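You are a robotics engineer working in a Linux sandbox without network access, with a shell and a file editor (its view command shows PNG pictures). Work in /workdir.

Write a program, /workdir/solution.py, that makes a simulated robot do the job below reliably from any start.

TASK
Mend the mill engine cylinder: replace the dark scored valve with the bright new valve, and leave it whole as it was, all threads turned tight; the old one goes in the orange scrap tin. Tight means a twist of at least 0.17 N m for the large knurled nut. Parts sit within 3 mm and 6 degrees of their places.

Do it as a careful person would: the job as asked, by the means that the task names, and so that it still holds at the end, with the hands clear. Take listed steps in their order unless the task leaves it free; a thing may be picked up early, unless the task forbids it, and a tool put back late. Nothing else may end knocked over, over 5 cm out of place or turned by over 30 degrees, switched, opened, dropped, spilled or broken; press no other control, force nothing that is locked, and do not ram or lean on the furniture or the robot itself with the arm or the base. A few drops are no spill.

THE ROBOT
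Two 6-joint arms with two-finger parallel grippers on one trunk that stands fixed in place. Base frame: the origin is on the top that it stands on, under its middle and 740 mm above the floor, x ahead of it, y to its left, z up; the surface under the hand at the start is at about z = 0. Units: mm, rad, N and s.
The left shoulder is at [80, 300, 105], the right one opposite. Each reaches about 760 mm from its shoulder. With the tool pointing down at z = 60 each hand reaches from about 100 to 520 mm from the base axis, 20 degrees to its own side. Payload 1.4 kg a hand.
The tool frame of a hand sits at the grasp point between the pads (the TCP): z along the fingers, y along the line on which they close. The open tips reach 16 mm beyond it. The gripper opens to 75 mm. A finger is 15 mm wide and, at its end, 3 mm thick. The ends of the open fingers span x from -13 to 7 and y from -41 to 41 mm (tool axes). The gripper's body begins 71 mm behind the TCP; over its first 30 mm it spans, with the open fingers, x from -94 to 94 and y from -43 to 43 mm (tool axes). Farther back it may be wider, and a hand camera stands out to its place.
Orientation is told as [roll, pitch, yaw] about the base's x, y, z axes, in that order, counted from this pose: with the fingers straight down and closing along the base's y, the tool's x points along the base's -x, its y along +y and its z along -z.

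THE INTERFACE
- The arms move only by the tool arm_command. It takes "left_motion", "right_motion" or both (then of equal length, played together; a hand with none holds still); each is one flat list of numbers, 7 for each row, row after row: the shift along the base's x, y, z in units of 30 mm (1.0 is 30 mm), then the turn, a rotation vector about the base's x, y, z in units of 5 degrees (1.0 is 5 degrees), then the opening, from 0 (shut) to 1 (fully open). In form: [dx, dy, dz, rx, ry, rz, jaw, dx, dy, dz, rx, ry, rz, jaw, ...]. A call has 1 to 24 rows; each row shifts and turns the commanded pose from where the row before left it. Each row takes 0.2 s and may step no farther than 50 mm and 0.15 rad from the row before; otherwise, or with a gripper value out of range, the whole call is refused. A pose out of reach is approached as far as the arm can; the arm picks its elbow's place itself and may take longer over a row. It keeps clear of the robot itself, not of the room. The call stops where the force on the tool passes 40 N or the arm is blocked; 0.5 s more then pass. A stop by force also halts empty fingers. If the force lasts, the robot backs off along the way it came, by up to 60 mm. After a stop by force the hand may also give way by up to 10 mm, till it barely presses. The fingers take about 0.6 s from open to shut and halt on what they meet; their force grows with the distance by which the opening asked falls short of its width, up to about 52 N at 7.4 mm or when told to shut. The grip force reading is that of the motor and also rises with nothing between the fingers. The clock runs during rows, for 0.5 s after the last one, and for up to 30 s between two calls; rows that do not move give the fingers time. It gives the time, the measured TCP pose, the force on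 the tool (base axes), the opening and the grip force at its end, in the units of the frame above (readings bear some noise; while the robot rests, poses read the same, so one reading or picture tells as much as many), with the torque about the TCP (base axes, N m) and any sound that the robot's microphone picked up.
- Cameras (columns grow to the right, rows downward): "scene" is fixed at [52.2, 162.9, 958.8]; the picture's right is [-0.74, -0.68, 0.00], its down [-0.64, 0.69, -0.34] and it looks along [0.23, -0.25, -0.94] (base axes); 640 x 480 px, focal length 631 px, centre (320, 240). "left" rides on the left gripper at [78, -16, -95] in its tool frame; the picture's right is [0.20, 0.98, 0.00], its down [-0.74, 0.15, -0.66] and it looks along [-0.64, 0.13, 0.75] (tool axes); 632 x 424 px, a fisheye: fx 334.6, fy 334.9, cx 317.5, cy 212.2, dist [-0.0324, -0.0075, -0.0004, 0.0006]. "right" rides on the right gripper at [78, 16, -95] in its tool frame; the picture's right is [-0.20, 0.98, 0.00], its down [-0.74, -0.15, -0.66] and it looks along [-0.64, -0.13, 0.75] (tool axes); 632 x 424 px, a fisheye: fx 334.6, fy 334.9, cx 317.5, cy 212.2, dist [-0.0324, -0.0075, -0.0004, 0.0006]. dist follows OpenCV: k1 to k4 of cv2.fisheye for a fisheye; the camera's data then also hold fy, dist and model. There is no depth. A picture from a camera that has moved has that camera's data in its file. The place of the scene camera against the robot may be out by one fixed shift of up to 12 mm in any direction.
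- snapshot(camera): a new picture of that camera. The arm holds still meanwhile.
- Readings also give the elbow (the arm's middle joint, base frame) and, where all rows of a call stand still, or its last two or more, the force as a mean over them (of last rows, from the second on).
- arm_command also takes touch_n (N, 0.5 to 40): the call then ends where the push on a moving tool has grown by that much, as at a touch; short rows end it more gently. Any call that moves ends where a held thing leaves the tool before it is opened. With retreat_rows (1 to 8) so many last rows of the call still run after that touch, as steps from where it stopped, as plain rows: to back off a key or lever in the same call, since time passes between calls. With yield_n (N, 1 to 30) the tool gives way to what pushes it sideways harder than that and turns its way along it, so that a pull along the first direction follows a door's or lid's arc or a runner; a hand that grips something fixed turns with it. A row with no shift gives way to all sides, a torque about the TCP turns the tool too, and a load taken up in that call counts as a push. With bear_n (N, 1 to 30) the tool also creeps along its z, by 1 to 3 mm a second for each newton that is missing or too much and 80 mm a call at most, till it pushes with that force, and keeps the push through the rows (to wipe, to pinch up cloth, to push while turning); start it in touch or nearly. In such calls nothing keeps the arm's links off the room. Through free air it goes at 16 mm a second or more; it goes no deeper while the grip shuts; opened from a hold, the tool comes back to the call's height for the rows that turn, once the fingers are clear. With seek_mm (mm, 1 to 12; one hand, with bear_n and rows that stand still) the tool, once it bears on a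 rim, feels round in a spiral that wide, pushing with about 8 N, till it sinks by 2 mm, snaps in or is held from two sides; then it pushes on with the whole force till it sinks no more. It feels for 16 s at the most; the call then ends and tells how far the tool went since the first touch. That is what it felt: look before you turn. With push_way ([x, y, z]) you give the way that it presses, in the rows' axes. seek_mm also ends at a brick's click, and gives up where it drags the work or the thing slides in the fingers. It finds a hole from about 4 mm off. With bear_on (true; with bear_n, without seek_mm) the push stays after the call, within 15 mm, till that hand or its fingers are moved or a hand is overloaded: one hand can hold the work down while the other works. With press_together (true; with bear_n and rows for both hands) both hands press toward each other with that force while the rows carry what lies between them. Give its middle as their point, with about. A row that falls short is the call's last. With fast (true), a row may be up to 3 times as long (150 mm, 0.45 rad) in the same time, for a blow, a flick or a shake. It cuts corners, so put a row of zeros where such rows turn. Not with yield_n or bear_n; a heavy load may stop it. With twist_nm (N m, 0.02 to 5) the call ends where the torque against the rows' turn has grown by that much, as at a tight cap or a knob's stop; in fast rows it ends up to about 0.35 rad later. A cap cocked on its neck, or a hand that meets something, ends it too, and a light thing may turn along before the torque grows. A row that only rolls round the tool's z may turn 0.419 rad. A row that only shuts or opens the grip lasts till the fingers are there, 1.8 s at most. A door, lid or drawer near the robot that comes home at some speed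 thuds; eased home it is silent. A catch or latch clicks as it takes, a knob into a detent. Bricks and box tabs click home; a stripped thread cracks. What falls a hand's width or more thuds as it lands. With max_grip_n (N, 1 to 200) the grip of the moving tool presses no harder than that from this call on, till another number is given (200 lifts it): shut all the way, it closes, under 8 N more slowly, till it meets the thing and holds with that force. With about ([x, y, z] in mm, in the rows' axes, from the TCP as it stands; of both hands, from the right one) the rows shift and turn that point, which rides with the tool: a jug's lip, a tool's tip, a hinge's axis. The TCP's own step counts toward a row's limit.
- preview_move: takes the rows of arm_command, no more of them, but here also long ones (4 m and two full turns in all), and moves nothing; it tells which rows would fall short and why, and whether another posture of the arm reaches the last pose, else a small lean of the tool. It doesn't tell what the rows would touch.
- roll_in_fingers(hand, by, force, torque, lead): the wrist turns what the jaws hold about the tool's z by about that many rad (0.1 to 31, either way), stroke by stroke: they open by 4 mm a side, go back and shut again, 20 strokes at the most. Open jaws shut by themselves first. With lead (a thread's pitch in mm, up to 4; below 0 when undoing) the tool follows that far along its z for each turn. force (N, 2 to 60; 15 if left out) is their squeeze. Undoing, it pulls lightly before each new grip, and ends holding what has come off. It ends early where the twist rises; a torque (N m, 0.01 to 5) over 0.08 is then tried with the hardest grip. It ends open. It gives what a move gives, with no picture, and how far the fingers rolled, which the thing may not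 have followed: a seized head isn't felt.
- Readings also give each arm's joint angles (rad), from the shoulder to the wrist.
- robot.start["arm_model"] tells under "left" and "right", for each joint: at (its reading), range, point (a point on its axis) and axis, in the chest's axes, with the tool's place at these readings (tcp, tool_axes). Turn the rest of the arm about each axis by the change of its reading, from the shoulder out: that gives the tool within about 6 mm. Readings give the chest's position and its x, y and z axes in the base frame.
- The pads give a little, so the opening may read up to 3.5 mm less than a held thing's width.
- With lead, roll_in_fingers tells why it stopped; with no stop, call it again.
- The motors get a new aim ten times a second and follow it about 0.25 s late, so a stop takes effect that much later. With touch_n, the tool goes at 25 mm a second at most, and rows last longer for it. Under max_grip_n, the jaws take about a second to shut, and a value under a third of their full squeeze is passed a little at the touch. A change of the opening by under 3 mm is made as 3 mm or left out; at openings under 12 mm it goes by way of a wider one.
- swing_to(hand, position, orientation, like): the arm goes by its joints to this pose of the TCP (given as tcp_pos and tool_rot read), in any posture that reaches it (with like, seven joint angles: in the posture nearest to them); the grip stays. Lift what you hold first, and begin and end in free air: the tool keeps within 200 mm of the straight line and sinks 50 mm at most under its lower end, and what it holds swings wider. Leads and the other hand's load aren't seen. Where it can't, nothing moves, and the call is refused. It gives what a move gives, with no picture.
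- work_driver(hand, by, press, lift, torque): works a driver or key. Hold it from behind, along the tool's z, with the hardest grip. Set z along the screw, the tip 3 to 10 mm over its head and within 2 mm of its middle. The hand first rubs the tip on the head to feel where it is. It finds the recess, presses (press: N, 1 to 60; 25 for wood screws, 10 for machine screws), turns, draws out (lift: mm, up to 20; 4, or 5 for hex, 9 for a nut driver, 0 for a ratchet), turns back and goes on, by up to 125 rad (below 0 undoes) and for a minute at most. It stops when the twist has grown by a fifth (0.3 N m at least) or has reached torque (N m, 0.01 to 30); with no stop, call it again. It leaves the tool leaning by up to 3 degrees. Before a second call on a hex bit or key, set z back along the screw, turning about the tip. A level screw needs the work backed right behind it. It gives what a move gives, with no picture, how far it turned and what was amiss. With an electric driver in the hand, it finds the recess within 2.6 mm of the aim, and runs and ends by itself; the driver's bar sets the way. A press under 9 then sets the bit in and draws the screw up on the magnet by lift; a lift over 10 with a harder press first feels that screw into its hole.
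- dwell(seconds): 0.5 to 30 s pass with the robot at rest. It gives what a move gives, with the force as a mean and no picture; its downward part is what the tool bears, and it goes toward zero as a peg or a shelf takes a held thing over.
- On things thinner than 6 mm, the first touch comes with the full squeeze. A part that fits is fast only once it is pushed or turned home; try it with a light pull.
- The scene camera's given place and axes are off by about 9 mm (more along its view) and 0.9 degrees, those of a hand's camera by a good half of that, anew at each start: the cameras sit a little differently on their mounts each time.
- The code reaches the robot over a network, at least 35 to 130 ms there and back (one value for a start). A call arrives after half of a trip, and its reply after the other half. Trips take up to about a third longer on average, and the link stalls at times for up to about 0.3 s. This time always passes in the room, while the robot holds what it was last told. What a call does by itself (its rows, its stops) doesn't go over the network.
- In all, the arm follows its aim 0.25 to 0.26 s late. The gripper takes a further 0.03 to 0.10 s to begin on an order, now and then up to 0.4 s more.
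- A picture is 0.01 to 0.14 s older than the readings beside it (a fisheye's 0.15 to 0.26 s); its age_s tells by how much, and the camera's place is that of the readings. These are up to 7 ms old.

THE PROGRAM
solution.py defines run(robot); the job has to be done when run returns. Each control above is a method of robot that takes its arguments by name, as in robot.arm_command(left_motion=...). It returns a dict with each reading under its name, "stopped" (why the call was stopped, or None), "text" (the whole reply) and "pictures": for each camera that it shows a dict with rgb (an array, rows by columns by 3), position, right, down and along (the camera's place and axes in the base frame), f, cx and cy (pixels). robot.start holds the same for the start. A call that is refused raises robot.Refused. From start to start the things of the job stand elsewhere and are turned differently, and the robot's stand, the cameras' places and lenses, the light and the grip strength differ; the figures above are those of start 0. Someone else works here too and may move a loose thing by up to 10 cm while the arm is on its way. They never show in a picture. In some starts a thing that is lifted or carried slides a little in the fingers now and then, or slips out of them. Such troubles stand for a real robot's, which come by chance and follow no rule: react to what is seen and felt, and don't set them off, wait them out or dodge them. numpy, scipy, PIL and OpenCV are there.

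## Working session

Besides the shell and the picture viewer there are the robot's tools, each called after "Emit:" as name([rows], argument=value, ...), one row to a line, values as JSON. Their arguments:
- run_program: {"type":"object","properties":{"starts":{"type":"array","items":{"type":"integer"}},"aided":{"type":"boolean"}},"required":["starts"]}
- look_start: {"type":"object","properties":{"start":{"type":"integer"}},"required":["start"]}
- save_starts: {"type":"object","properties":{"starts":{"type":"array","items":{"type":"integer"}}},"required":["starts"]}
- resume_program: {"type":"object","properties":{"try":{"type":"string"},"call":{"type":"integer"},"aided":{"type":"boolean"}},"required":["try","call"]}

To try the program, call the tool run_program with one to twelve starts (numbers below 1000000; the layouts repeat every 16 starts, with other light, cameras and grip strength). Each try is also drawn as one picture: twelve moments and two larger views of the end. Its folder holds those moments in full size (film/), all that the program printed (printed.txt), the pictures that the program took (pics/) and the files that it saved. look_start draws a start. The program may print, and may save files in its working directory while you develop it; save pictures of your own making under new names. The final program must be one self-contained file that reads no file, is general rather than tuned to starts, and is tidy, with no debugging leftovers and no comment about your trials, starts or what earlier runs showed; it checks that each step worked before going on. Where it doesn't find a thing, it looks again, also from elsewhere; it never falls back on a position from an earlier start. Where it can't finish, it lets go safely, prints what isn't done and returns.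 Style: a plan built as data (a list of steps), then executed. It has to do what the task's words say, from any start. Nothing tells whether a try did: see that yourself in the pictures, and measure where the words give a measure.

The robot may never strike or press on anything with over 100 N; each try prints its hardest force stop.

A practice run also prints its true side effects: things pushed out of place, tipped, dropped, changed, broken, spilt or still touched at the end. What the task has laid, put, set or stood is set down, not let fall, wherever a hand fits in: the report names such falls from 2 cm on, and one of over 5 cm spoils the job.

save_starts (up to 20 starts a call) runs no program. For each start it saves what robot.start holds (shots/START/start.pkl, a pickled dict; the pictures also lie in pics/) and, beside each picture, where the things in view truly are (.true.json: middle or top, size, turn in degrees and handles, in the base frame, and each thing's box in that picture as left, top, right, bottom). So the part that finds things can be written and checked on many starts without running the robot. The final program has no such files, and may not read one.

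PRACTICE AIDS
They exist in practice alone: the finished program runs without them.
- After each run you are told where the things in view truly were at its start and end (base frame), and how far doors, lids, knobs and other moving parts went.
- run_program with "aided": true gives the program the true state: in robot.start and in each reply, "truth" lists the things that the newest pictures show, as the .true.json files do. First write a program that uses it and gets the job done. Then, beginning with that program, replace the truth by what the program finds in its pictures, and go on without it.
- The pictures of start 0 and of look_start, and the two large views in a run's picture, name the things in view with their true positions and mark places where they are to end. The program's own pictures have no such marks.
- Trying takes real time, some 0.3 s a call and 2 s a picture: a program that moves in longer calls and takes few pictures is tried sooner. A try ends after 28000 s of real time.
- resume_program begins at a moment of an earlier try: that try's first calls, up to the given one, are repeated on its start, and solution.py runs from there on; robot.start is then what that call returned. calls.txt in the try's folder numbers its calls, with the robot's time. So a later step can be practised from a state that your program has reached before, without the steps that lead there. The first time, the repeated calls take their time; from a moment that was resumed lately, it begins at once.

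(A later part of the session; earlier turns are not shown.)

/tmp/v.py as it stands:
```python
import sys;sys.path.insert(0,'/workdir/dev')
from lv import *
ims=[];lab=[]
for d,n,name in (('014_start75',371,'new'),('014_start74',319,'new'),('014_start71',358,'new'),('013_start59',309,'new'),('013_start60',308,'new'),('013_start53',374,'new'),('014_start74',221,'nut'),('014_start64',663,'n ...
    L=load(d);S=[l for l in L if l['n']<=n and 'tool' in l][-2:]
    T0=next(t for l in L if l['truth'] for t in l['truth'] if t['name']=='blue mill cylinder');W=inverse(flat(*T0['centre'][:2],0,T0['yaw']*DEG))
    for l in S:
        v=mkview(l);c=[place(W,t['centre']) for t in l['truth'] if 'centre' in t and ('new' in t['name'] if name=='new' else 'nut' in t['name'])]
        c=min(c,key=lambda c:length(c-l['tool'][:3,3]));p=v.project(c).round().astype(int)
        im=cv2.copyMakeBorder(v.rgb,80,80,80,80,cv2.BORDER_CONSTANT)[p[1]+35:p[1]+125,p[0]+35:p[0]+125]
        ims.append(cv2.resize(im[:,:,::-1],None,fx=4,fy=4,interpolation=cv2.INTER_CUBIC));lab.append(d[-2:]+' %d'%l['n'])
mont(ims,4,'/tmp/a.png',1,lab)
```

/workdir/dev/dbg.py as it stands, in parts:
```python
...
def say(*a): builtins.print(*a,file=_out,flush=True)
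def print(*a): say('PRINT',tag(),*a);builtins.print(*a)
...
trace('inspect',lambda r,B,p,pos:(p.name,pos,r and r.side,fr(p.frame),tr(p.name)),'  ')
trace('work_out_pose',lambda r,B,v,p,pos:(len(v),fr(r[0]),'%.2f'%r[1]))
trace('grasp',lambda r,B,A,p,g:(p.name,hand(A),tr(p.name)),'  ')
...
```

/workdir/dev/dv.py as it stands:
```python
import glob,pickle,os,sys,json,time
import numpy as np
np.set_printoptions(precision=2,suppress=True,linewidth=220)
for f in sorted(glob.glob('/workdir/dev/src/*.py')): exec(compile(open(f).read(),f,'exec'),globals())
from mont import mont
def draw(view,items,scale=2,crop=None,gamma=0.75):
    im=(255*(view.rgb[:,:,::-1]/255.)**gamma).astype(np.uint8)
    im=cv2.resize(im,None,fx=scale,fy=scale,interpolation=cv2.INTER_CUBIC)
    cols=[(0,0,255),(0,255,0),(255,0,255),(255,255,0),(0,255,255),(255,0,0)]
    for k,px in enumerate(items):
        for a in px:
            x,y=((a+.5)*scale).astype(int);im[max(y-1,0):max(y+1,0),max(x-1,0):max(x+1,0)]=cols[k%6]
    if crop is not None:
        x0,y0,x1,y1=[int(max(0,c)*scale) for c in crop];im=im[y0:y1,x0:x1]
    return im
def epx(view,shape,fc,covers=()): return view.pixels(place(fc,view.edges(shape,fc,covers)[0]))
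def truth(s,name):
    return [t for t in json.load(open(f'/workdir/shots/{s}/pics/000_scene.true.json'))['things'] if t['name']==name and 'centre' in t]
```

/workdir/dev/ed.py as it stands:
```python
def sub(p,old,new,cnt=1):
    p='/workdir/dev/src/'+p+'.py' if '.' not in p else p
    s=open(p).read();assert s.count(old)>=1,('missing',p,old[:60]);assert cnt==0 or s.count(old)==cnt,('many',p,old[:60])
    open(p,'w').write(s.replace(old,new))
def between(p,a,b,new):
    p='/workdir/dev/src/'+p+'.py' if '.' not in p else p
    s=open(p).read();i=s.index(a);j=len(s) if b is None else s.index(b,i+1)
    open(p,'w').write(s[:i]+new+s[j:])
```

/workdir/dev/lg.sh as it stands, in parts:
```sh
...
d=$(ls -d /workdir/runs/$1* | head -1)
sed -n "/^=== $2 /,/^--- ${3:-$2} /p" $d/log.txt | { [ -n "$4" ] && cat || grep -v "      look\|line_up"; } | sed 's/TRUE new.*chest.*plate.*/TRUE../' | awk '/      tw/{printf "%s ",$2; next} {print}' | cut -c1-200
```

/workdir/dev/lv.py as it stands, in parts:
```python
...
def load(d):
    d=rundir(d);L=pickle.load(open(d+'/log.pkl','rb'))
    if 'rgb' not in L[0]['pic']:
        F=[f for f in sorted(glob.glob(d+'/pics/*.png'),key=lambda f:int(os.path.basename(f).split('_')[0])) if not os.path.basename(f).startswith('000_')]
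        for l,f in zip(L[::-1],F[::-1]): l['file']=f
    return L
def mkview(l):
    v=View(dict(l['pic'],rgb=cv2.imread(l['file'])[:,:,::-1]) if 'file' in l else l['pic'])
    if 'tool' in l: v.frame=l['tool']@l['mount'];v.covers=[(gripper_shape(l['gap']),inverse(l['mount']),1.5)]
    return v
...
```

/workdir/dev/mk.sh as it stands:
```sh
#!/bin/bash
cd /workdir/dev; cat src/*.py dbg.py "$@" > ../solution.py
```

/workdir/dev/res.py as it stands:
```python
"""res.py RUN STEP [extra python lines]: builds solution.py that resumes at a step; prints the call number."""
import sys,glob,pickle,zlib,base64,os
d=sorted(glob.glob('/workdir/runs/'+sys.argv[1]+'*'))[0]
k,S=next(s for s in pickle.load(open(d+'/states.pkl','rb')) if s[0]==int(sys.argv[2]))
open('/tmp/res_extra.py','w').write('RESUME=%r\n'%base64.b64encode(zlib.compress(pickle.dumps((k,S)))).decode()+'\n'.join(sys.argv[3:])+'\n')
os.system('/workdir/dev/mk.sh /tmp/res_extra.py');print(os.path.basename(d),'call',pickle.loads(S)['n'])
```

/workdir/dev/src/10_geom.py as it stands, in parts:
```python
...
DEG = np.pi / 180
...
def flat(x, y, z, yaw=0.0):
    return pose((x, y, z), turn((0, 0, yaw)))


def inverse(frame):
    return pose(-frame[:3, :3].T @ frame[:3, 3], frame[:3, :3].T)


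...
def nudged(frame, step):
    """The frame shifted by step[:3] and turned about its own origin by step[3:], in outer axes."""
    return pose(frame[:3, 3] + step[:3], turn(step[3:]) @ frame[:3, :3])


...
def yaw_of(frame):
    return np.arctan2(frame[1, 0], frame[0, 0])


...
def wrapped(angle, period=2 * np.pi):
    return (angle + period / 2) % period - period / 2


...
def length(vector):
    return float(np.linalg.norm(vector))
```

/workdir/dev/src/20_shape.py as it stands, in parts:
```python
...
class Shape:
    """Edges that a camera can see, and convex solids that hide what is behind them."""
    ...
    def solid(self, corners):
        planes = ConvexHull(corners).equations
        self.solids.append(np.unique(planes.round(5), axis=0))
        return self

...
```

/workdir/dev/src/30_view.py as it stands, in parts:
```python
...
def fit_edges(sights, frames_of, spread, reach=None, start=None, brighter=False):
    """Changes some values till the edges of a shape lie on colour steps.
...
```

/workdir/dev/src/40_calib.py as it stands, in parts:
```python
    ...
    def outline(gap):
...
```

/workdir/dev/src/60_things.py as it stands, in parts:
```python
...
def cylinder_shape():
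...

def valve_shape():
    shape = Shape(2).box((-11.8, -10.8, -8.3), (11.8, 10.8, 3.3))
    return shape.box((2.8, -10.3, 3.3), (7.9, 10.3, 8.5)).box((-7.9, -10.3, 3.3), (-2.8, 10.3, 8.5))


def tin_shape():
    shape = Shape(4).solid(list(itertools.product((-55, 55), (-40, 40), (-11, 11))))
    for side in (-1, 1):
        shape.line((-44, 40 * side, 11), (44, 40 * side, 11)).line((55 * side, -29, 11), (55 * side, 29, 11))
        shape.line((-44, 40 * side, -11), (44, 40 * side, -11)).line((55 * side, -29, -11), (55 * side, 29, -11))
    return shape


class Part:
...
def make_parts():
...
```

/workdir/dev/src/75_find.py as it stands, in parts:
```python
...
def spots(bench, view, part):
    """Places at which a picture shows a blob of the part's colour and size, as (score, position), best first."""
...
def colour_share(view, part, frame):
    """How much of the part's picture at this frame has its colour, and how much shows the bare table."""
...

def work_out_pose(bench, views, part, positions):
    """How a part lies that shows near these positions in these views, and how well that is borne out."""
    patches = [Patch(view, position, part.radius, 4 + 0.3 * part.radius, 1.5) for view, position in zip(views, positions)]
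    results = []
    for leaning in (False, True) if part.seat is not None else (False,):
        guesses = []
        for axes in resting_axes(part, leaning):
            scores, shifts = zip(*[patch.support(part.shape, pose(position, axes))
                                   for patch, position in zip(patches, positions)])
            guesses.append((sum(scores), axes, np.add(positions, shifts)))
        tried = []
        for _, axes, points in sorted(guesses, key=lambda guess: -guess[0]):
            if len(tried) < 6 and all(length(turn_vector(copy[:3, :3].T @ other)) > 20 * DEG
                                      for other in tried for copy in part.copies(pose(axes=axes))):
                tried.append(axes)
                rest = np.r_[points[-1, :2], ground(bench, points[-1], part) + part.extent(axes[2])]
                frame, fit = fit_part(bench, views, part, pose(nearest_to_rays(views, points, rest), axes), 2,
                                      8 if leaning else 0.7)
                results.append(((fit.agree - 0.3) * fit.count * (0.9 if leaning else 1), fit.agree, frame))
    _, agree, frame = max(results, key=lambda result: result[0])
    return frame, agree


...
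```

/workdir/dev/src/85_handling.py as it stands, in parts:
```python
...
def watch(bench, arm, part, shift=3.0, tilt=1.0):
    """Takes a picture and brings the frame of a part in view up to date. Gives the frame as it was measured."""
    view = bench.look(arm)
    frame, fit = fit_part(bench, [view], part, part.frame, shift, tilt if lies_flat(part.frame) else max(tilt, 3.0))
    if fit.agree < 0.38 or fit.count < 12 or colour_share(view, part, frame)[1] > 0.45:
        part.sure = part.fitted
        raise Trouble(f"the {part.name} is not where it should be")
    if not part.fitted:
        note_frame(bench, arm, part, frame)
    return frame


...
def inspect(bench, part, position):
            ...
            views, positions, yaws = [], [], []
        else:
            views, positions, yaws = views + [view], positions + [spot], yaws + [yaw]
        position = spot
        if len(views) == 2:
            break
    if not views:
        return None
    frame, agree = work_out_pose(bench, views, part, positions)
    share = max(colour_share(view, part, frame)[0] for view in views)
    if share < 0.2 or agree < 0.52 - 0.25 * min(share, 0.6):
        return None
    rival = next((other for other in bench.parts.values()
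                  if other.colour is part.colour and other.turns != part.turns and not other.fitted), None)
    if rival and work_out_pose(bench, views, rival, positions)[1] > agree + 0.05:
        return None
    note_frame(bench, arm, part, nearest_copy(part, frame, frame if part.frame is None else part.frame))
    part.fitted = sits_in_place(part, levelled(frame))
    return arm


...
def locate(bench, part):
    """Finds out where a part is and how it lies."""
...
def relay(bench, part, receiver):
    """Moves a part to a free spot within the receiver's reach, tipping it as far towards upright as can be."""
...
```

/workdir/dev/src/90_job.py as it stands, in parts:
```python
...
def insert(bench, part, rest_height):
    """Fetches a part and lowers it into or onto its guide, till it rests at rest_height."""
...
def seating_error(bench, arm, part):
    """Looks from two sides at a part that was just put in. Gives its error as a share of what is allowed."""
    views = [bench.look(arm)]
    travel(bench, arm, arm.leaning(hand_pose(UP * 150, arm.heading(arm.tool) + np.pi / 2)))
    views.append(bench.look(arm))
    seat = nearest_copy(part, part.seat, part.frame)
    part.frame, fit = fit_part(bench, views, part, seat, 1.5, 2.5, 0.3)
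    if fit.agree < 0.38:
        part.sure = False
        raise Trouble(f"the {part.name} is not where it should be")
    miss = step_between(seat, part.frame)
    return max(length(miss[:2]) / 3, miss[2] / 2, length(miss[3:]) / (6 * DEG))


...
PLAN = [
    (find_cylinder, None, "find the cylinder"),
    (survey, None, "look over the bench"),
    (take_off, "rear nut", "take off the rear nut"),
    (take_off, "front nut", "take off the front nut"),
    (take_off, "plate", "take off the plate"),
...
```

View /tmp/a.png

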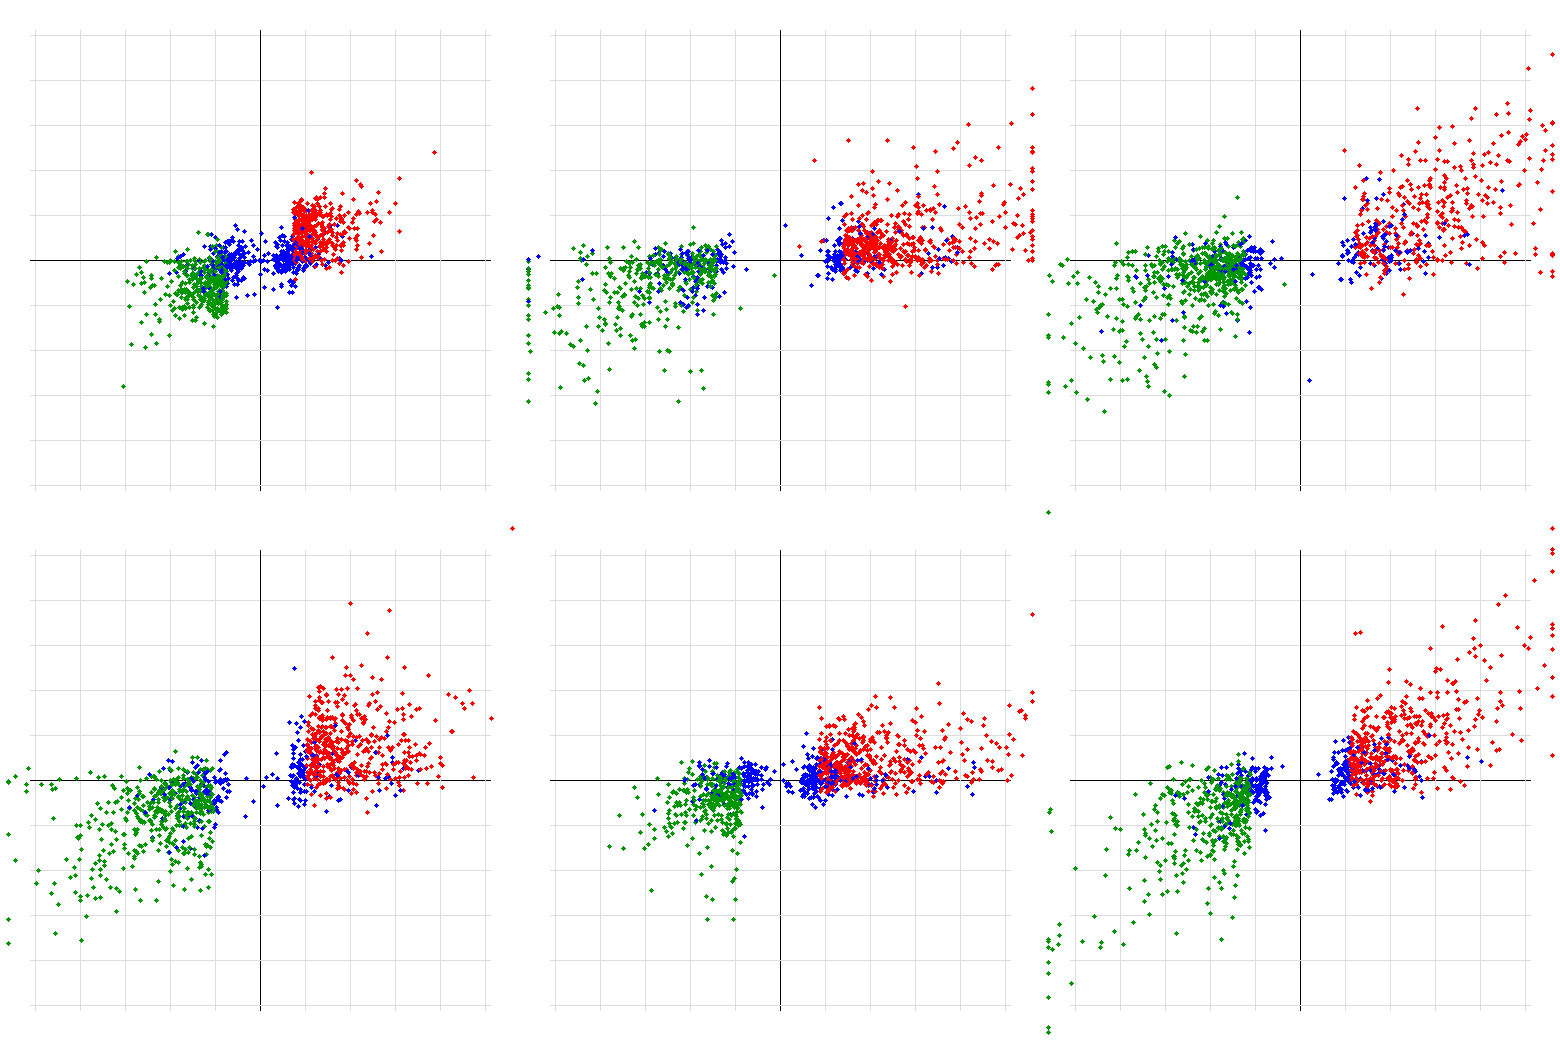

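```bash
cd /workdir/dev; sed -i 's/p=v.project(c).round().astype(int)/p=np.clip(v.project(c),0,(631,423)).round().astype(int)/' /tmp/v.py; python /tmp/v.py && echo ok
```

```text
ok
```

View /tmp/a.png

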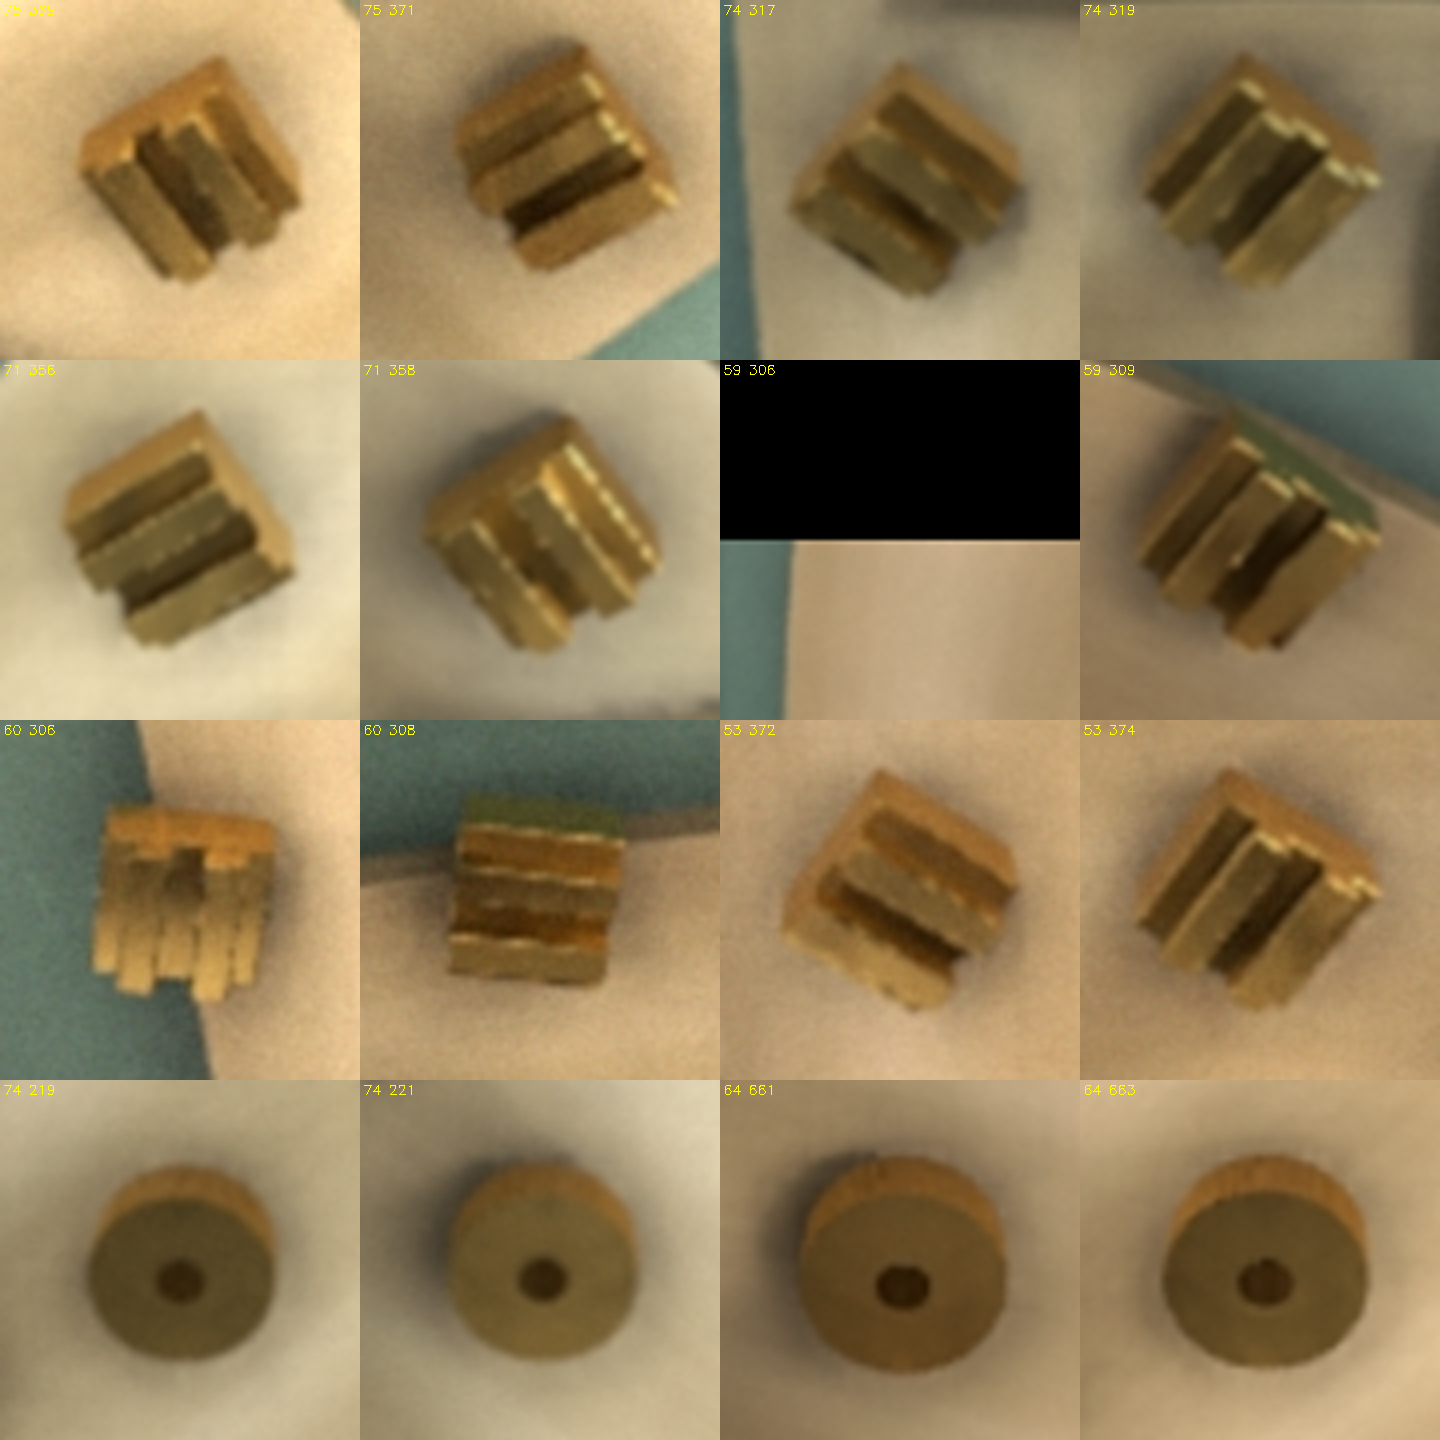

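```bash
cd /workdir/dev; cat > /tmp/v2.py <<'E'
import sys;sys.path.insert(0,'/workdir/dev')
from lv import *
import re
S=[]
for d in sorted(glob.glob('/workdir/runs/01[34]*')):
    L=load(d);by={l['n']:l for l in L};k=0
    for line in open(d+'/log.txt'):
        m=re.match(r'    watch #(\d+) t=\d+ new valve \[([^\]]*)\]/(\S+)/(\S+)',line)
        if m and k<2 and float(m[4])<4:
            l=by[int(m[1])];k+=1
            S.append((mkview(l),flat(*map(float,m[2].split()),float(m[3])*DEG)))
print(len(S))
def vs(a,b,lo,h,h2,r1,r2,top):
    s=Shape(2);half=[(a,lo),(a,h),(r2,h),(r2,top),(r1,top),(r1,h2)];prof=half+[(-x,z) for x,z in half[::-1]]
    for y in (-b,b): s.outline([(x,y,z) for x,z in prof])
    for x,z in prof: s.line((x,-b,z),(x,b,z))
    for xs,zs in (((-a,a),(lo,min(h,h2))),((r1,r2),(lo,top)),((-r1,-r2),(lo,top))): s.solid(list(itertools.product(xs,(-b,b),zs)))
    return s
def score(sh):
    A=[]
    for v,f in S:
        fit=fit_edges([(v,functools.partial(v.edges,sh))],lambda x:[inverse(v.frame)@nudged(f,x)],[1,1,1,.01,.01,.02],3);A.append(fit.agree)
    return np.array(A)
A=score(valve_shape());print('old',A.mean().round(3),np.sort(A)[:5])
p=np.array([11.8,10.8,-8.3,3.3,3.3,2.8,7.9,8.5]);best=score(vs(*p)).mean();print(best)
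for st in (.6,.3,.3,.15):
    for k in range(8):
        for sg in (1,-1):
            q=p.copy();q[k]+=sg*st;s=score(vs(*q)).mean()
            if s>best+.001: best,p=s,q;break
    print(p,round(best,3),flush=True)
print(np.sort(score(vs(*p)))[:5])
E
OMP_NUM_THREADS=1 python /tmp/v2.py
```

```text
30
old 0.607 [0.47 0.5  0.52 0.53 0.53]
0.6448180473407034
[11.8 10.8 -8.3  3.3  3.3  2.8  7.9  8.5] 0.645
[11.8 10.8 -8.3  3.   3.3  2.5  8.2  8.2] 0.653
[11.8 10.8 -8.3  3.   3.6  2.5  8.2  8.2] 0.654
[11.8  10.65 -8.3   3.    3.6   2.5   8.05  8.2 ] 0.658
[0.5  0.54 0.55 0.56 0.56]
```

```bash
cd /workdir/dev; cat > /tmp/e.py <<'E'
import sys;sys.path.insert(0,'/workdir/dev')
from ed import *
between('60_things','def valve_shape','def tin_shape','''def valve_shape():
    shape, half = Shape(2), [(11.8, -8.3), (11.8, 3.2), (8, 3.2), (8, 8.3), (2.6, 8.3), (2.6, 3.2)]
    profile = half + [(-x, z) for x, z in half[::-1]]
    for y in (-10.7, 10.7):
        shape.outline([(x, y, z) for x, z in profile])
    for x, z in profile:
        shape.line((x, -10.7, z), (x, 10.7, z))
    for across, top in (((-11.8, 11.8), 3.2), ((2.6, 8), 8.3), ((-8, -2.6), 8.3)):
        shape.solid(list(itertools.product(across, (-10.7, 10.7), (-8.3, top))))
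    return shape


''')
sub('75_find','''    _, agree, frame = max(results, key=lambda result: result[0])
    return frame, agree''','''    return max(results, key=lambda result: result.support)''')
sub('75_find','''results.append(((fit.agree - 0.3) * fit.count * (0.9 if leaning else 1), fit.agree, frame))''','''results.append(Finding(frame, fit.agree, (fit.agree - 0.3) * fit.count * (0.9 if leaning else 1)))''')
sub('75_find','''def work_out_pose(''','''Finding = collections.namedtuple("Finding", "frame agree support")


def work_out_pose(''')
sub('85_handling','frame, agree = work_out_pose(','frame, agree, support = work_out_pose(')
sub('85_handling','work_out_pose(bench, views, rival, positions)[1] > agree + 0.05','work_out_pose(bench, views, rival, positions).support > 1.2 * support')
E
python /tmp/e.py; sed -i "s/'%.2f'%r\[1\]))\$/'%.2f'%r[1],'sup %.0f'%r[2]))/" dbg.py; grep -n "work_out_pose" dbg.py; cat > ti.py <<'E'
from lv import *
import re
def cases(pats,names):
    for d in sorted(sum([glob.glob('/workdir/runs/'+a+'*') for a in pats],[])):
        L=load(d);W=None
        for line in open(d+'/log.txt'):
            m=re.match(r'    work_out_pose #(\d+) t=\d+ (\d)',line)
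            if m: W=(int(m[1]),int(m[2]))
            m=re.match(r'  inspect #(\d+) t=\d+ (.*?) \[',line)
            if m and W and W[0]==int(m[1]) and any(n in m[2] for n in names):
                yield d,W[0],m[2],[l for l in L if l['n']<=W[0] and 'parts' in l][-W[1]:],line
def bench_of(l):
    B=object.__new__(Bench);B.parts=make_parts();B.cylinder=cylinder_shape();B.arms=[]
    for k,(f,fit) in l['parts'].items(): p=B.parts[k];p.frame,p.fitted,p.sure=f,fit,f is not None and k!='tin'
    return B
if __name__=='__main__':
  seen={}
  for d,n,name,S,line in cases(sys.argv[1].split(','),sys.argv[2].split(',')):
    seen[d,name]=seen.get((d,name),0)+1
    if seen[d,name]>3: continue
    B=bench_of(S[-1]);p=B.parts[name];V=[mkview(l) for l in S]
    T=[np.array(t[:4],float).tolist()+[t[4]] for t in re.findall(r'\w+\[(-?\d+),(-?\d+),(-?\d+)\]/(-?\d+)/(\w+)',line.split('TRUE')[-1])]
    if not T: continue
    t=min(T,key=lambda t:length(t[:3]-S[-1]['tool'][:3,3]))
    P=[min((s[1] for s in spots(B,v,p)),key=lambda s:length(s-S[-1]['tool'][:3,3]*(1,1,0)),default=np.zeros(3)) for v in V]
    t0=time.time();r=work_out_pose(B,V,p,P);t0=time.time()-t0;rv=work_out_pose(B,V,B.parts['rear nut' if 'valve' in name else 'new valve'],P) if p.radius<20 else r
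    print(d[-11:],n,name[:9],len(V),'ag %.2f sup %.0f | riv %.2f %.0f | sh %.2f'%(r[1],r[2],rv[1],rv[2],max(colour_share(v,p,r[0])[0] for v in V)),'err %.0f'%length(r[0][:3,3]-t[:3]),'dyaw %.0f'%(wrapped(yaw_of(r[0])-t[3]*DEG,np.pi)/DEG),'tilt %.0f/%s'%(np.arccos(r[0][2,2])/DEG,t[4]),'%.1fs'%t0,flush=True)
E
(OMP_NUM_THREADS=1 python ti.py 013 valve,nut > /tmp/t1.txt &  OMP_NUM_THREADS=1 python ti.py 014 valve,nut,plate,chest > /tmp/t2.txt; wait); cat /tmp/t1.txt /tmp/t2.txt | cut -c9-
```

```text
65:trace('work_out_pose',lambda r,B,v,p,pos:(len(v),fr(r[0]),'%.2f'%r[1],'sup %.0f'%r[2]))
t48 304 new valve 2 ag 0.65 sup 113 | riv 0.54 15 | sh 1.00 err 0 dyaw -0 tilt 2/0 2.3s
t48 375 new valve 2 ag 0.29 sup -2 | riv 0.17 -13 | sh 0.00 err 401 dyaw -57 tilt 123/0 2.6s
t48 381 new valve 2 ag 0.00 sup -0 | riv 0.00 -0 | sh 0.00 err 238 dyaw -78 tilt 0/0 1.1s
t51 313 new valve 2 ag 0.75 sup 159 | riv 0.49 24 | sh 1.00 err 2 dyaw 0 tilt 0/0 2.4s
t51 934 old valve 2 ag 0.66 sup 127 | riv 0.61 20 | sh 0.96 err 16 dyaw -0 tilt 1/0 2.6s
t52 315 new valve 2 ag 0.60 sup 95 | riv 0.45 18 | sh 1.00 err 1 dyaw 0 tilt 6/0 2.6s
t52 805 old valve 2 ag 0.65 sup 120 | riv 0.55 18 | sh 0.98 err 1 dyaw 0 tilt 1/0 2.8s
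t53 329 new valve 2 ag 0.65 sup 104 | riv 0.56 32 | sh 1.00 err 1 dyaw -0 tilt 89/90 2.3s
t53 374 new valve 2 ag 0.47 sup 60 | riv 0.65 8 | sh 1.00 err 1 dyaw -0 tilt 1/0 2.4s
t53 380 new valve 2 ag 0.49 sup 65 | riv 0.56 6 | sh 1.00 err 1 dyaw -0 tilt 1/0 2.5s
t53 959 old valve 2 ag 0.69 sup 138 | riv 0.45 15 | sh 0.99 err 1 dyaw 0 tilt 1/0 2.6s
t55 310 new valve 2 ag 0.65 sup 72 | riv 0.57 27 | sh 1.00 err 3 dyaw -0 tilt 179/180 2.6s
t55 342 new valve 2 ag 0.60 sup 74 | riv 0.45 9 | sh 1.00 err 1 dyaw 0 tilt 90/90 2.5s
t55 373 new valve 2 ag 0.59 sup 95 | riv 0.48 14 | sh 1.00 err 1 dyaw 0 tilt 0/0 2.6s
t56 305 new valve 2 ag 0.66 sup 125 | riv 0.49 20 | sh 1.00 err 3 dyaw -0 tilt 1/0 2.5s
t56 829 old valve 2 ag 0.66 sup 126 | riv 0.48 20 | sh 1.00 err 1 dyaw -0 tilt 1/0 2.3s
t58 314 new valve 2 ag 0.60 sup 92 | riv 0.53 13 | sh 1.00 err 1 dyaw 0 tilt 1/0 2.5s
t59 309 new valve 1 ag 0.51 sup 34 | riv 0.56 11 | sh 1.00 err 1 dyaw -1 tilt 1/0 1.1s
t59 335 new valve 1 ag 0.52 sup 36 | riv 0.61 13 | sh 1.00 err 4 dyaw -1 tilt 12/0 1.3s
t59 339 new valve 1 ag 0.55 sup 38 | riv 0.70 15 | sh 1.00 err 3 dyaw -0 tilt 0/0 1.1s
t59 813 old valve 2 ag 0.64 sup 118 | riv 0.58 16 | sh 0.96 err 1 dyaw 0 tilt 0/0 2.6s
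t60 308 new valve 2 ag 0.58 sup 103 | riv 0.65 27 | sh 1.00 err 2 dyaw 1 tilt 1/0 2.5s
t60 1053 old valve 2 ag 0.67 sup 127 | riv 0.63 20 | sh 0.98 err 3 dyaw 0 tilt 1/0 2.6s
t61 321 new valve 2 ag 0.61 sup 103 | riv 0.60 15 | sh 1.00 err 1 dyaw -0 tilt 1/0 2.3s
t61 765 old valve 2 ag 0.67 sup 129 | riv 0.49 19 | sh 1.00 err 1 dyaw -0 tilt 1/0 2.2s
t62 310 new valve 2 ag 0.63 sup 105 | riv 0.42 13 | sh 1.00 err 1 dyaw 1 tilt 1/0 2.4s
t62 796 old valve 2 ag 0.74 sup 153 | riv 0.55 19 | sh 1.00 err 1 dyaw -0 tilt 1/0 2.6s
t64 236 plate 2 ag 0.75 sup 105 | riv 0.75 105 | sh 1.00 err 1 dyaw -0 tilt 0/0 1.0s
t64 336 new valve 2 ag 0.68 sup 137 | riv 0.51 16 | sh 1.00 err 1 dyaw 0 tilt 1/0 2.5s
t64 364 new valve 2 ag 0.61 sup 93 | riv 0.49 9 | sh 1.00 err 2 dyaw 1 tilt 0/0 2.7s
t64 454 plate 2 ag 0.72 sup 93 | riv 0.72 93 | sh 1.00 err 1 dyaw -1 tilt 0/0 0.9s
t64 663 front nut 2 ag 0.86 sup 93 | riv 0.30 -1 | sh 1.00 err 1 dyaw -81 tilt 0/0 1.1s
t64 836 old valve 2 ag 0.69 sup 136 | riv 0.62 14 | sh 1.00 err 1 dyaw 0 tilt 1/0 2.5s
t71 298 new valve 2 ag 0.57 sup 55 | riv 0.52 23 | sh 1.00 err 3 dyaw 0 tilt 179/180 2.3s
t71 331 new valve 2 ag 0.61 sup 76 | riv 0.45 12 | sh 1.00 err 1 dyaw -0 tilt 90/90 2.7s
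t71 358 new valve 2 ag 0.54 sup 79 | riv 0.59 19 | sh 1.00 err 1 dyaw -0 tilt 1/0 2.7s
t71 805 old valve 2 ag 0.34 sup 9 | riv 0.41 12 | sh 0.03 err 54 dyaw -38 tilt 90/0 2.6s
t74 221 front nut 2 ag 0.82 sup 87 | riv 0.29 -1 | sh 1.00 err 1 dyaw -89 tilt 0/0 0.9s
t74 319 new valve 2 ag 0.44 sup 50 | riv 0.54 11 | sh 1.00 err 1 dyaw 0 tilt 1/0 2.4s
t74 326 new valve 2 ag 0.48 sup 62 | riv 0.62 13 | sh 1.00 err 1 dyaw 0 tilt 1/0 2.6s
t74 337 new valve 1 ag 0.47 sup 16 | riv 0.56 17 | sh 0.00 err 378 dyaw -49 tilt 126/0 1.2s
t74 984 old valve 2 ag 0.61 sup 105 | riv 0.63 18 | sh 0.98 err 1 dyaw 0 tilt 1/0 2.5s
t75 288 new valve 2 ag 0.57 sup 83 | riv 0.56 17 | sh 1.00 err 1 dyaw -0 tilt 2/0 2.4s
t75 318 new valve 2 ag 0.50 sup 61 | riv 0.51 15 | sh 1.00 err 3 dyaw -1 tilt 0/0 2.5s
t75 343 new valve 2 ag 0.66 sup 83 | riv 0.45 22 | sh 1.00 err 1 dyaw 50 tilt 89/90 2.3s
t75 792 old valve 2 ag 0.32 sup 3 | riv 0.48 16 | sh 0.15 err 54 dyaw 63 tilt 113/0 2.5s
```

```bash
cd /workdir/dev; cat > /tmp/e.py <<'E'
import sys;sys.path.insert(0,'/workdir/dev')
from ed import *
sub('85_handling','.support > 1.2 * support','.support > support')
sub('85_handling','if fit.agree < 0.38 or fit.count < 12','if fit.agree < 0.34 or fit.count < 12')
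sub('90_job','    if fit.agree < 0.38:','    if fit.agree < 0.34:')
E
python /tmp/e.py; cat > /tmp/flip.py <<'E'

def flip(bench,nut):
    global turns_to_go
    arm=bench.main;old=turns_to_go
    turns_to_go=lambda part,up:0 if abs(up[2])<np.abs(up[:2]).max() else 1
    relay(bench,nut,arm);locate(bench,nut)
    sign=1 if float(nut.frame[:3,2]@FL[0])>0 else -1
    say('sign',sign,FL[0],nut.frame[:3,2])
    turns_to_go=lambda part,up:0 if -sign*up[2]>np.abs(up[:2]).max() else 1
    relay(bench,nut,arm);locate(bench,nut)
    turns_to_go=old
FL=[None]
_pd2=put_down
def put_down(bench,arm,*a):
    p=arm.held;_pd2(bench,arm,*a);FL[0]=p.frame[:3,2].copy()
PLAN[3]=(flip,'rear nut','');PLAN[4]=(screw_on,'rear nut','');STOP_AFTER=4
E
python res.py 014_start62 3 "$(cat /tmp/flip.py)"
```

```text
014_start62 call 111
```

Emit:
resume_program(try="014_start62", call=111, aided=true)

```text
start 62: the program ran to its end; ended at 480 s after 255 calls; force stops 0; side effects: none; picture: runs/015_start62/film.png
truly, at the start (base frame, mm): bright new valve middle [228.0, -97.0, 21.0], turned 62.0 degrees; blue valve chest middle [290.0, 125.0, 92.0], turned -90.0 degrees; bright chest plate middle [290.0, 125.0, 107.0], turned -90.0 degrees; large knurled nut middle [290.0, 154.0, 118.0], turned -90.0 degrees; large knurled nut middle [290.0, 96.0, 118.0], turned -90.0 degrees; orange scrap tin top [356.0, -26.0, 16.0], turned -3.0 degrees; valve repair board middle [345.0, 125.0, 6.0], turned -90.0 degrees; blue mill cylinder middle [290.0, 125.0, 68.0], turned -90.0 degrees; valve leaflet middle [610.0, 139.0, 133.0], turned -88.0 degrees; orange scrap tin middle [356.0, -26.0, 23.0], turned -3.0 degrees; yellow duster middle [329.0, 606.0, 13.0], its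 own corners [[216.0, 530.0, 1.0], [433.0, 536.0, 1.0], [429.0, 691.0, 1.0], [228.0, 690.0, 1.0]], 40% lying open
truly, at the end (base frame, mm): bright new valve middle [228.0, -97.0, 21.0], turned 62.0 degrees; blue valve chest middle [290.0, 125.0, 92.0], turned -90.0 degrees; bright chest plate middle [290.0, 125.0, 107.0], turned -90.0 degrees; large knurled nut middle [290.0, 154.0, 118.0], turned -179.0 degrees; large knurled nut middle [290.0, 96.0, 118.0], turned -90.0 degrees; orange scrap tin top [356.0, -26.0, 16.0], turned -3.0 degrees; blue mill cylinder middle [290.0, 125.0, 68.0], turned -90.0 degrees; valve repair board middle [345.0, 125.0, 6.0], turned -90.0 degrees; orange scrap tin middle [356.0, -26.0, 23.0], turned -3.0 degrees; valve leaflet middle [610.0, 139.0, 133.0], turned -88.0 degrees
```

```bash
cd /workdir/dev; grep -v "      look\|line_up" ../runs/015_start62/log.txt | sed 's/TRUE new.*chest.*plate.*/TRUE../' | awk '/      tw/{printf "%s ",$2; next} {print}' | cut -c1-190 | grep -v "close_on\|let_go"
```

```text
=== 3 flip rear nut #111 t=143 real 138
    watch #114 t=155 rear nut [-117.2   -1.2   18.3]/85.0/0.2 TRUE nut[-117,-2,19]/-65/0 nut[29,0,118]/0/0
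    watch #116 t=156 rear nut [-117.5   -0.4   18.2]/85.0/0.1 TRUE nut[-117,-2,19]/-65/0 nut[29,0,118]/0/0
    watch #118 t=158 rear nut [-117.3   -0.7   18.7]/85.0/0.8 TRUE nut[-117,-2,19]/-65/0 nut[29,0,118]/0/0
  grasp #121 t=161 rear nut l p[-117.6   -9.5   72.6] z[ 2.9 32.6] yaw85 F[-1. -0. -2.] Tz-0.05 gap23.6/58 TRUE nut[-117,-3,62]/-65/0 nut[29,0,118]/0/0
    touch_down #126 t=170 -1.7 l p[-127.     2.1   34.5] z[36.4 -8. ] yaw168 F[-1.  0.  3.] Tz-0.03 gap23.6/58 [-118.4    0.1   24. ]/168.1/75.6 TRUE nut[-118,1,25]/55/76 nut[29,0,118]/0/0
  put_down #128 t=173 l p[-126.1    2.1   80. ] z[36.3 -8.1] yaw167 F[ 0.  0. -2.] Tz0.00 gap37.6/0 TRUE..
  relay #128 t=173 rear nut TRUE nut[-120,3,25]/77/90 nut[29,0,118]/0/0
    work_out_pose #133 t=184 2 [-120.6    2.8   23.9]/-13.5/89.9 0.80 sup 79
    work_out_pose #133 t=184 2 [-121.7    4.6   23.4]/-151.5/110.3 0.41 sup 19
  inspect #133 t=184 rear nut [-118.4    0.1   18.5] left [-120.6    2.8   24.3]/166.5/90.0 TRUE nut[-120,3,25]/77/90 nut[29,0,118]/0/0
sign 1 [-1.   0.2  0. ] [-1.   0.2  0. ]
    watch #136 t=199 rear nut [-120.9    2.1   25.5]/166.3/89.8 TRUE nut[-120,3,25]/77/90 nut[29,0,118]/0/0
    watch #138 t=200 rear nut [-121.2    2.5   24.6]/166.7/89.5 TRUE nut[-120,3,25]/77/90 nut[29,0,118]/0/0
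    watch #140 t=202 rear nut [-120.5    1.9   25.5]/-13.3/90.4 TRUE nut[-120,3,25]/77/90 nut[29,0,118]/0/0
  grasp #146 t=207 rear nut l p[-120.9    3.1   80.9] z[0.3 0.3] yaw77 F[-0. -0. -2.] Tz0.01 gap12.4/58 TRUE nut[-121,3,68]/77/90 nut[29,0,118]/0/0
    touch_down #151 t=215 1.1 l p[-120.1    0.1   38.3] z[ 0.  -0.1] yaw137 F[1. 0. 6.] Tz0.02 gap12.4/58 [-119.4   -0.5   25.4]/-78.3/89.8 TRUE nut[-120,-1,24]/136/90 nut[29,0,118]/0/0
  put_down #153 t=218 l p[-119.1   -1.9   84.1] z[-0.  -0.4] yaw137 F[-1. -0. -1.] Tz-0.02 gap26.4/0 TRUE..
  relay #153 t=218 rear nut TRUE nut[-121,0,25]/137/90 nut[29,0,118]/0/0
    work_out_pose #158 t=226 2 [-121.5    0.4   24.3]/47.9/89.5 0.73 sup 62
    work_out_pose #158 t=226 2 [-121.5    1.1   17.8]/68.0/89.6 0.36 sup 10
  inspect #158 t=226 rear nut [-119.4   -0.5   18.5] left [-121.5    0.4   24.3]/-132.1/90.0 TRUE nut[-121,0,25]/137/90 nut[29,0,118]/0/0
--- 3 True #158 t=226 cyl [311.1 118. ] -90.8 off [ 19   5 -22 -74  22  44   0   0   0   0   0   0] TRUE..
=== 4 screw_on rear nut #158 t=226 real 268
    watch #161 t=241 rear nut [-121.6   -0.1   24.4]/46.0/90.0 TRUE nut[-121,0,25]/137/90 nut[29,0,118]/0/0
    watch #163 t=243 rear nut [-121.9    0.7   24.4]/46.5/90.2 TRUE nut[-121,0,25]/137/90 nut[29,0,118]/0/0
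    watch #165 t=244 rear nut [-121.4    0.9   24.6]/47.2/90.2 TRUE nut[-121,0,25]/137/90 nut[29,0,118]/0/0
  grasp #170 t=249 rear nut l p[-126.5   -7.4   77.4] z[25.  27.2] yaw47 F[-1.  0. -1.] Tz-0.03 gap23.6/58 TRUE nut[-121,-2,68]/136/90 nut[29,0,118]/0/0
    touch_down #175 t=260 2.4 l p[-128.7    1.7   31.4] z[35.6 -8.4] yaw167 F[-1. -0.  5.] Tz-0.03 gap23.6/58 [-120.7   -0.2   22.8]/-13.1/10.0 TRUE nut[-120,0,22]/-150/10 nut[29,0,118]/0/0
  put_down #177 t=264 l p[-127.9    2.    76.6] z[35.5 -8.2] yaw167 F[-0.  0. -2.] Tz0.00 gap37.6/0 TRUE..
  relay #177 t=264 rear nut TRUE nut[-122,1,19]/-150/0 nut[29,0,118]/0/0
    work_out_pose #182 t=274 2 [-122.     0.6   18.4]/7.5/0.1 0.86 sup 94
    work_out_pose #182 t=274 2 [-122.     0.1   20.4]/155.1/145.0 0.28 sup -2
  inspect #182 t=274 rear nut [-120.7   -0.2   18.5] left [-122.     0.6   18.5]/-22.5/0.0 TRUE nut[-122,1,19]/-150/0 nut[29,0,118]/0/0
    watch #185 t=283 rear nut [-122.1    0.7   18. ]/-22.5/0.2 TRUE nut[-122,1,19]/-150/0 nut[29,0,118]/0/0
    watch #187 t=284 rear nut [-122.1    0.4   18.3]/-22.5/0.4 TRUE nut[-122,1,19]/-150/0 nut[29,0,118]/0/0
    watch #189 t=286 rear nut [-122.     0.3   18.6]/-22.5/0.2 TRUE nut[-122,1,19]/-150/0 nut[29,0,118]/0/0
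  grasp #195 t=291 rear nut l p[-123.4   -0.9   74.3] z[-0.1  0.2] yaw68 F[-1.  1. -2.] Tz0.05 gap23.6/58 TRUE nut[-123,0,63]/-150/0 nut[29,0,118]/0/0
    touch_down #218 t=316 0.1 l p[-26.7  -0.2 137.4] z[0.3 0.1] yaw165 F[2. 0. 6.] Tz-0.02 gap23.6/58 [-28.2   0.1 124.6]/74.9/0.3 TRUE nut[-29,0,124]/-53/0 nut[29,0,118]/0/0
    touch_down #220 t=317 0.5 l p[-28.   -0.5 137.8] z[0.  0.1] yaw165 F[0. 0. 6.] Tz-0.04 gap23.6/58 [-29.6  -0.2 125. ]/75.1/0.3 TRUE nut[-29,0,124]/-53/0 nut[29,0,118]/0/0
  insert #221 t=318 rear nut TRUE nut[-29,0,124]/-53/0 nut[29,0,118]/0/0
    stroke #229 t=327 True l p[-28.1  -0.2 130.6] z[ 0.2 -0.5] yaw-47 F[ 3. -1.  2.] Tz0.05 gap24.2/22 TRUE nut[-29,0,124]/91/0 nut[29,0,118]/0/0
    stroke #240 t=339 True l p[-27.6  -0.8 130.2] z[-0.1 -0.5] yaw-46 F[0. 0. 1.] Tz0.02 gap24.0/22 TRUE nut[-29,0,123]/-125/0 nut[29,0,118]/0/0
    stroke #248 t=351 True l p[-28.7   0.4 131. ] z[-0.1 -0.1] yaw-47 F[ 2. -0.  3.] Tz0.04 gap23.8/22 TRUE nut[-29,0,123]/16/0 nut[29,0,118]/0/0
    stroke #258 t=364 True l p[-28.2  -0.2 130.9] z[-0.1 -0.6] yaw-47 F[ 2. -0.  1.] Tz0.05 gap23.8/22 TRUE nut[-29,0,122]/161/0 nut[29,0,118]/0/0
    stroke #272 t=379 True l p[-28.1   0.  130.4] z[ 0.1 -0.8] yaw-47 F[ 0. -0.  1.] Tz0.05 gap23.8/21 TRUE nut[-29,0,121]/-57/0 nut[29,0,118]/0/0
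    stroke #280 t=390 True l p[-27.7  -0.6 130.4] z[ 0.3 -0.6] yaw-47 F[ 2. -0. -0.] Tz0.05 gap24.0/22 TRUE nut[-29,0,121]/84/0 nut[29,0,118]/0/0
    stroke #288 t=402 True l p[-28.    0.2 131. ] z[ 0.1 -0.4] yaw-47 F[ 1. -0.  1.] Tz0.06 gap24.0/21 TRUE nut[-29,0,120]/-131/0 nut[29,0,118]/0/0
    stroke #300 t=415 True l p[-29.7   1.1 131.8] z[-0.4 -0.2] yaw-47 F[ 1. -2.  2.] Tz0.03 gap23.8/21 TRUE nut[-29,0,120]/12/0 nut[29,0,118]/0/0
    stroke #310 t=428 True l p[-27.2  -0.7 131.4] z[ 0.4 -0.6] yaw-47 F[-1.  0. -1.] Tz0.06 gap23.8/22 TRUE nut[-29,0,119]/155/0 nut[29,0,118]/0/0
    stroke #317 t=438 True l p[-28.2   0.7 130.2] z[-0.1 -0.4] yaw-46 F[ 2. -0.  0.] Tz0.12 gap23.8/22 TRUE nut[-29,0,118]/-60/0 nut[29,0,118]/0/0
   !#329 stopped in row 3 (left hand): the torque grew by the amount asked; the commanded pose is now the measured one ['stopped in row 3 (left hand): the torque grew by the amount asked; th
    stroke #329 t=450 False l p[-29.5   1.2 131.6] z[-0.5  0. ] yaw154 F[ 1. -0.  1.] Tz-0.18 gap23.8/20 TRUE nut[-29,0,118]/-59/0 nut[29,0,118]/0/0
0.08 0.09 0.11 0.08 0.11 0.16 0.14 0.14 0.14 0.20 0.18 0.25 0.20 0.25 0.31 0.29 0.34 0.36 0.36 0.40 0.31 0.32 0.34 0.29 0.31 0.35 0.38 0.42     pull_tight #364 t=478 True l p[-30.5   0.3 131
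    watch #366 t=479 rear nut [-29.   -0.4 118.9]/-0.0/0.2 TRUE nut[-29,0,118]/-89/0 nut[29,0,118]/0/0
--- 4 True #366 t=479 cyl [311.3 118.5] -90.6 off [ 18   5 -22 -73  23  41   0   0   0   0   0   0] TRUE..
STOP
```

```bash
cd /workdir/dev; cat > /tmp/flip.py <<'E'

def flip(bench,nut):
    global turns_to_go
    arm=bench.main;old=turns_to_go
    turns_to_go=lambda part,up:0 if -up[2]>np.abs(up[:2]).max() else 3
    relay(bench,nut,arm);locate(bench,nut)
    turns_to_go=old
PLAN[4]=(flip,'rear nut','');PLAN[5]=(screw_on,'rear nut','');STOP_AFTER=5;TMAX=420
E
python res.py 015_start62 4 "$(cat /tmp/flip.py)"; sed -n 1,3p ../runs/015_start62/calls.txt; tail -1 ../runs/015_start62/calls.txt
```

```text
015_start62 call 158
1 0.1 s snapshot
2 3.2 s arm_command
3 4.0 s arm_command
366 479.5 s snapshot
```

Emit:
resume_program(try="015_start62", call=158, aided=true)

```text
start 62: the program ran to its end; ended at 484 s after 186 calls; force stops 0; side effects: none; picture: runs/016_start62/film.png
truly, at the start (base frame, mm): bright new valve middle [228.0, -97.0, 21.0], turned 62.0 degrees; blue valve chest middle [290.0, 125.0, 92.0], turned -90.0 degrees; bright chest plate middle [290.0, 125.0, 107.0], turned -90.0 degrees; large knurled nut middle [290.0, 154.0, 118.0], turned -90.0 degrees; large knurled nut middle [290.0, 96.0, 118.0], turned -90.0 degrees; orange scrap tin top [356.0, -26.0, 16.0], turned -3.0 degrees; valve repair board middle [345.0, 125.0, 6.0], turned -90.0 degrees; blue mill cylinder middle [290.0, 125.0, 68.0], turned -90.0 degrees; valve leaflet middle [610.0, 139.0, 133.0], turned -88.0 degrees; orange scrap tin middle [356.0, -26.0, 23.0], turned -3.0 degrees; yellow duster middle [329.0, 606.0, 13.0], its own corners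 [[216.0, 530.0, 1.0], [433.0, 536.0, 1.0], [429.0, 691.0, 1.0], [228.0, 690.0, 1.0]], 40% lying open
truly, at the end (base frame, mm): bright new valve middle [228.0, -97.0, 21.0], turned 62.0 degrees; blue valve chest middle [290.0, 125.0, 92.0], turned -90.0 degrees; bright chest plate middle [290.0, 125.0, 107.0], turned -90.0 degrees; large knurled nut middle [290.0, 154.0, 118.0], turned 150.0 degrees; large knurled nut middle [290.0, 96.0, 118.0], turned -90.0 degrees; orange scrap tin top [356.0, -26.0, 16.0], turned -3.0 degrees; blue mill cylinder middle [290.0, 125.0, 68.0], turned -90.0 degrees; valve repair board middle [345.0, 125.0, 6.0], turned -90.0 degrees; orange scrap tin middle [356.0, -26.0, 23.0], turned -3.0 degrees; valve leaflet middle [610.0, 139.0, 133.0], turned -88.0 degrees
```

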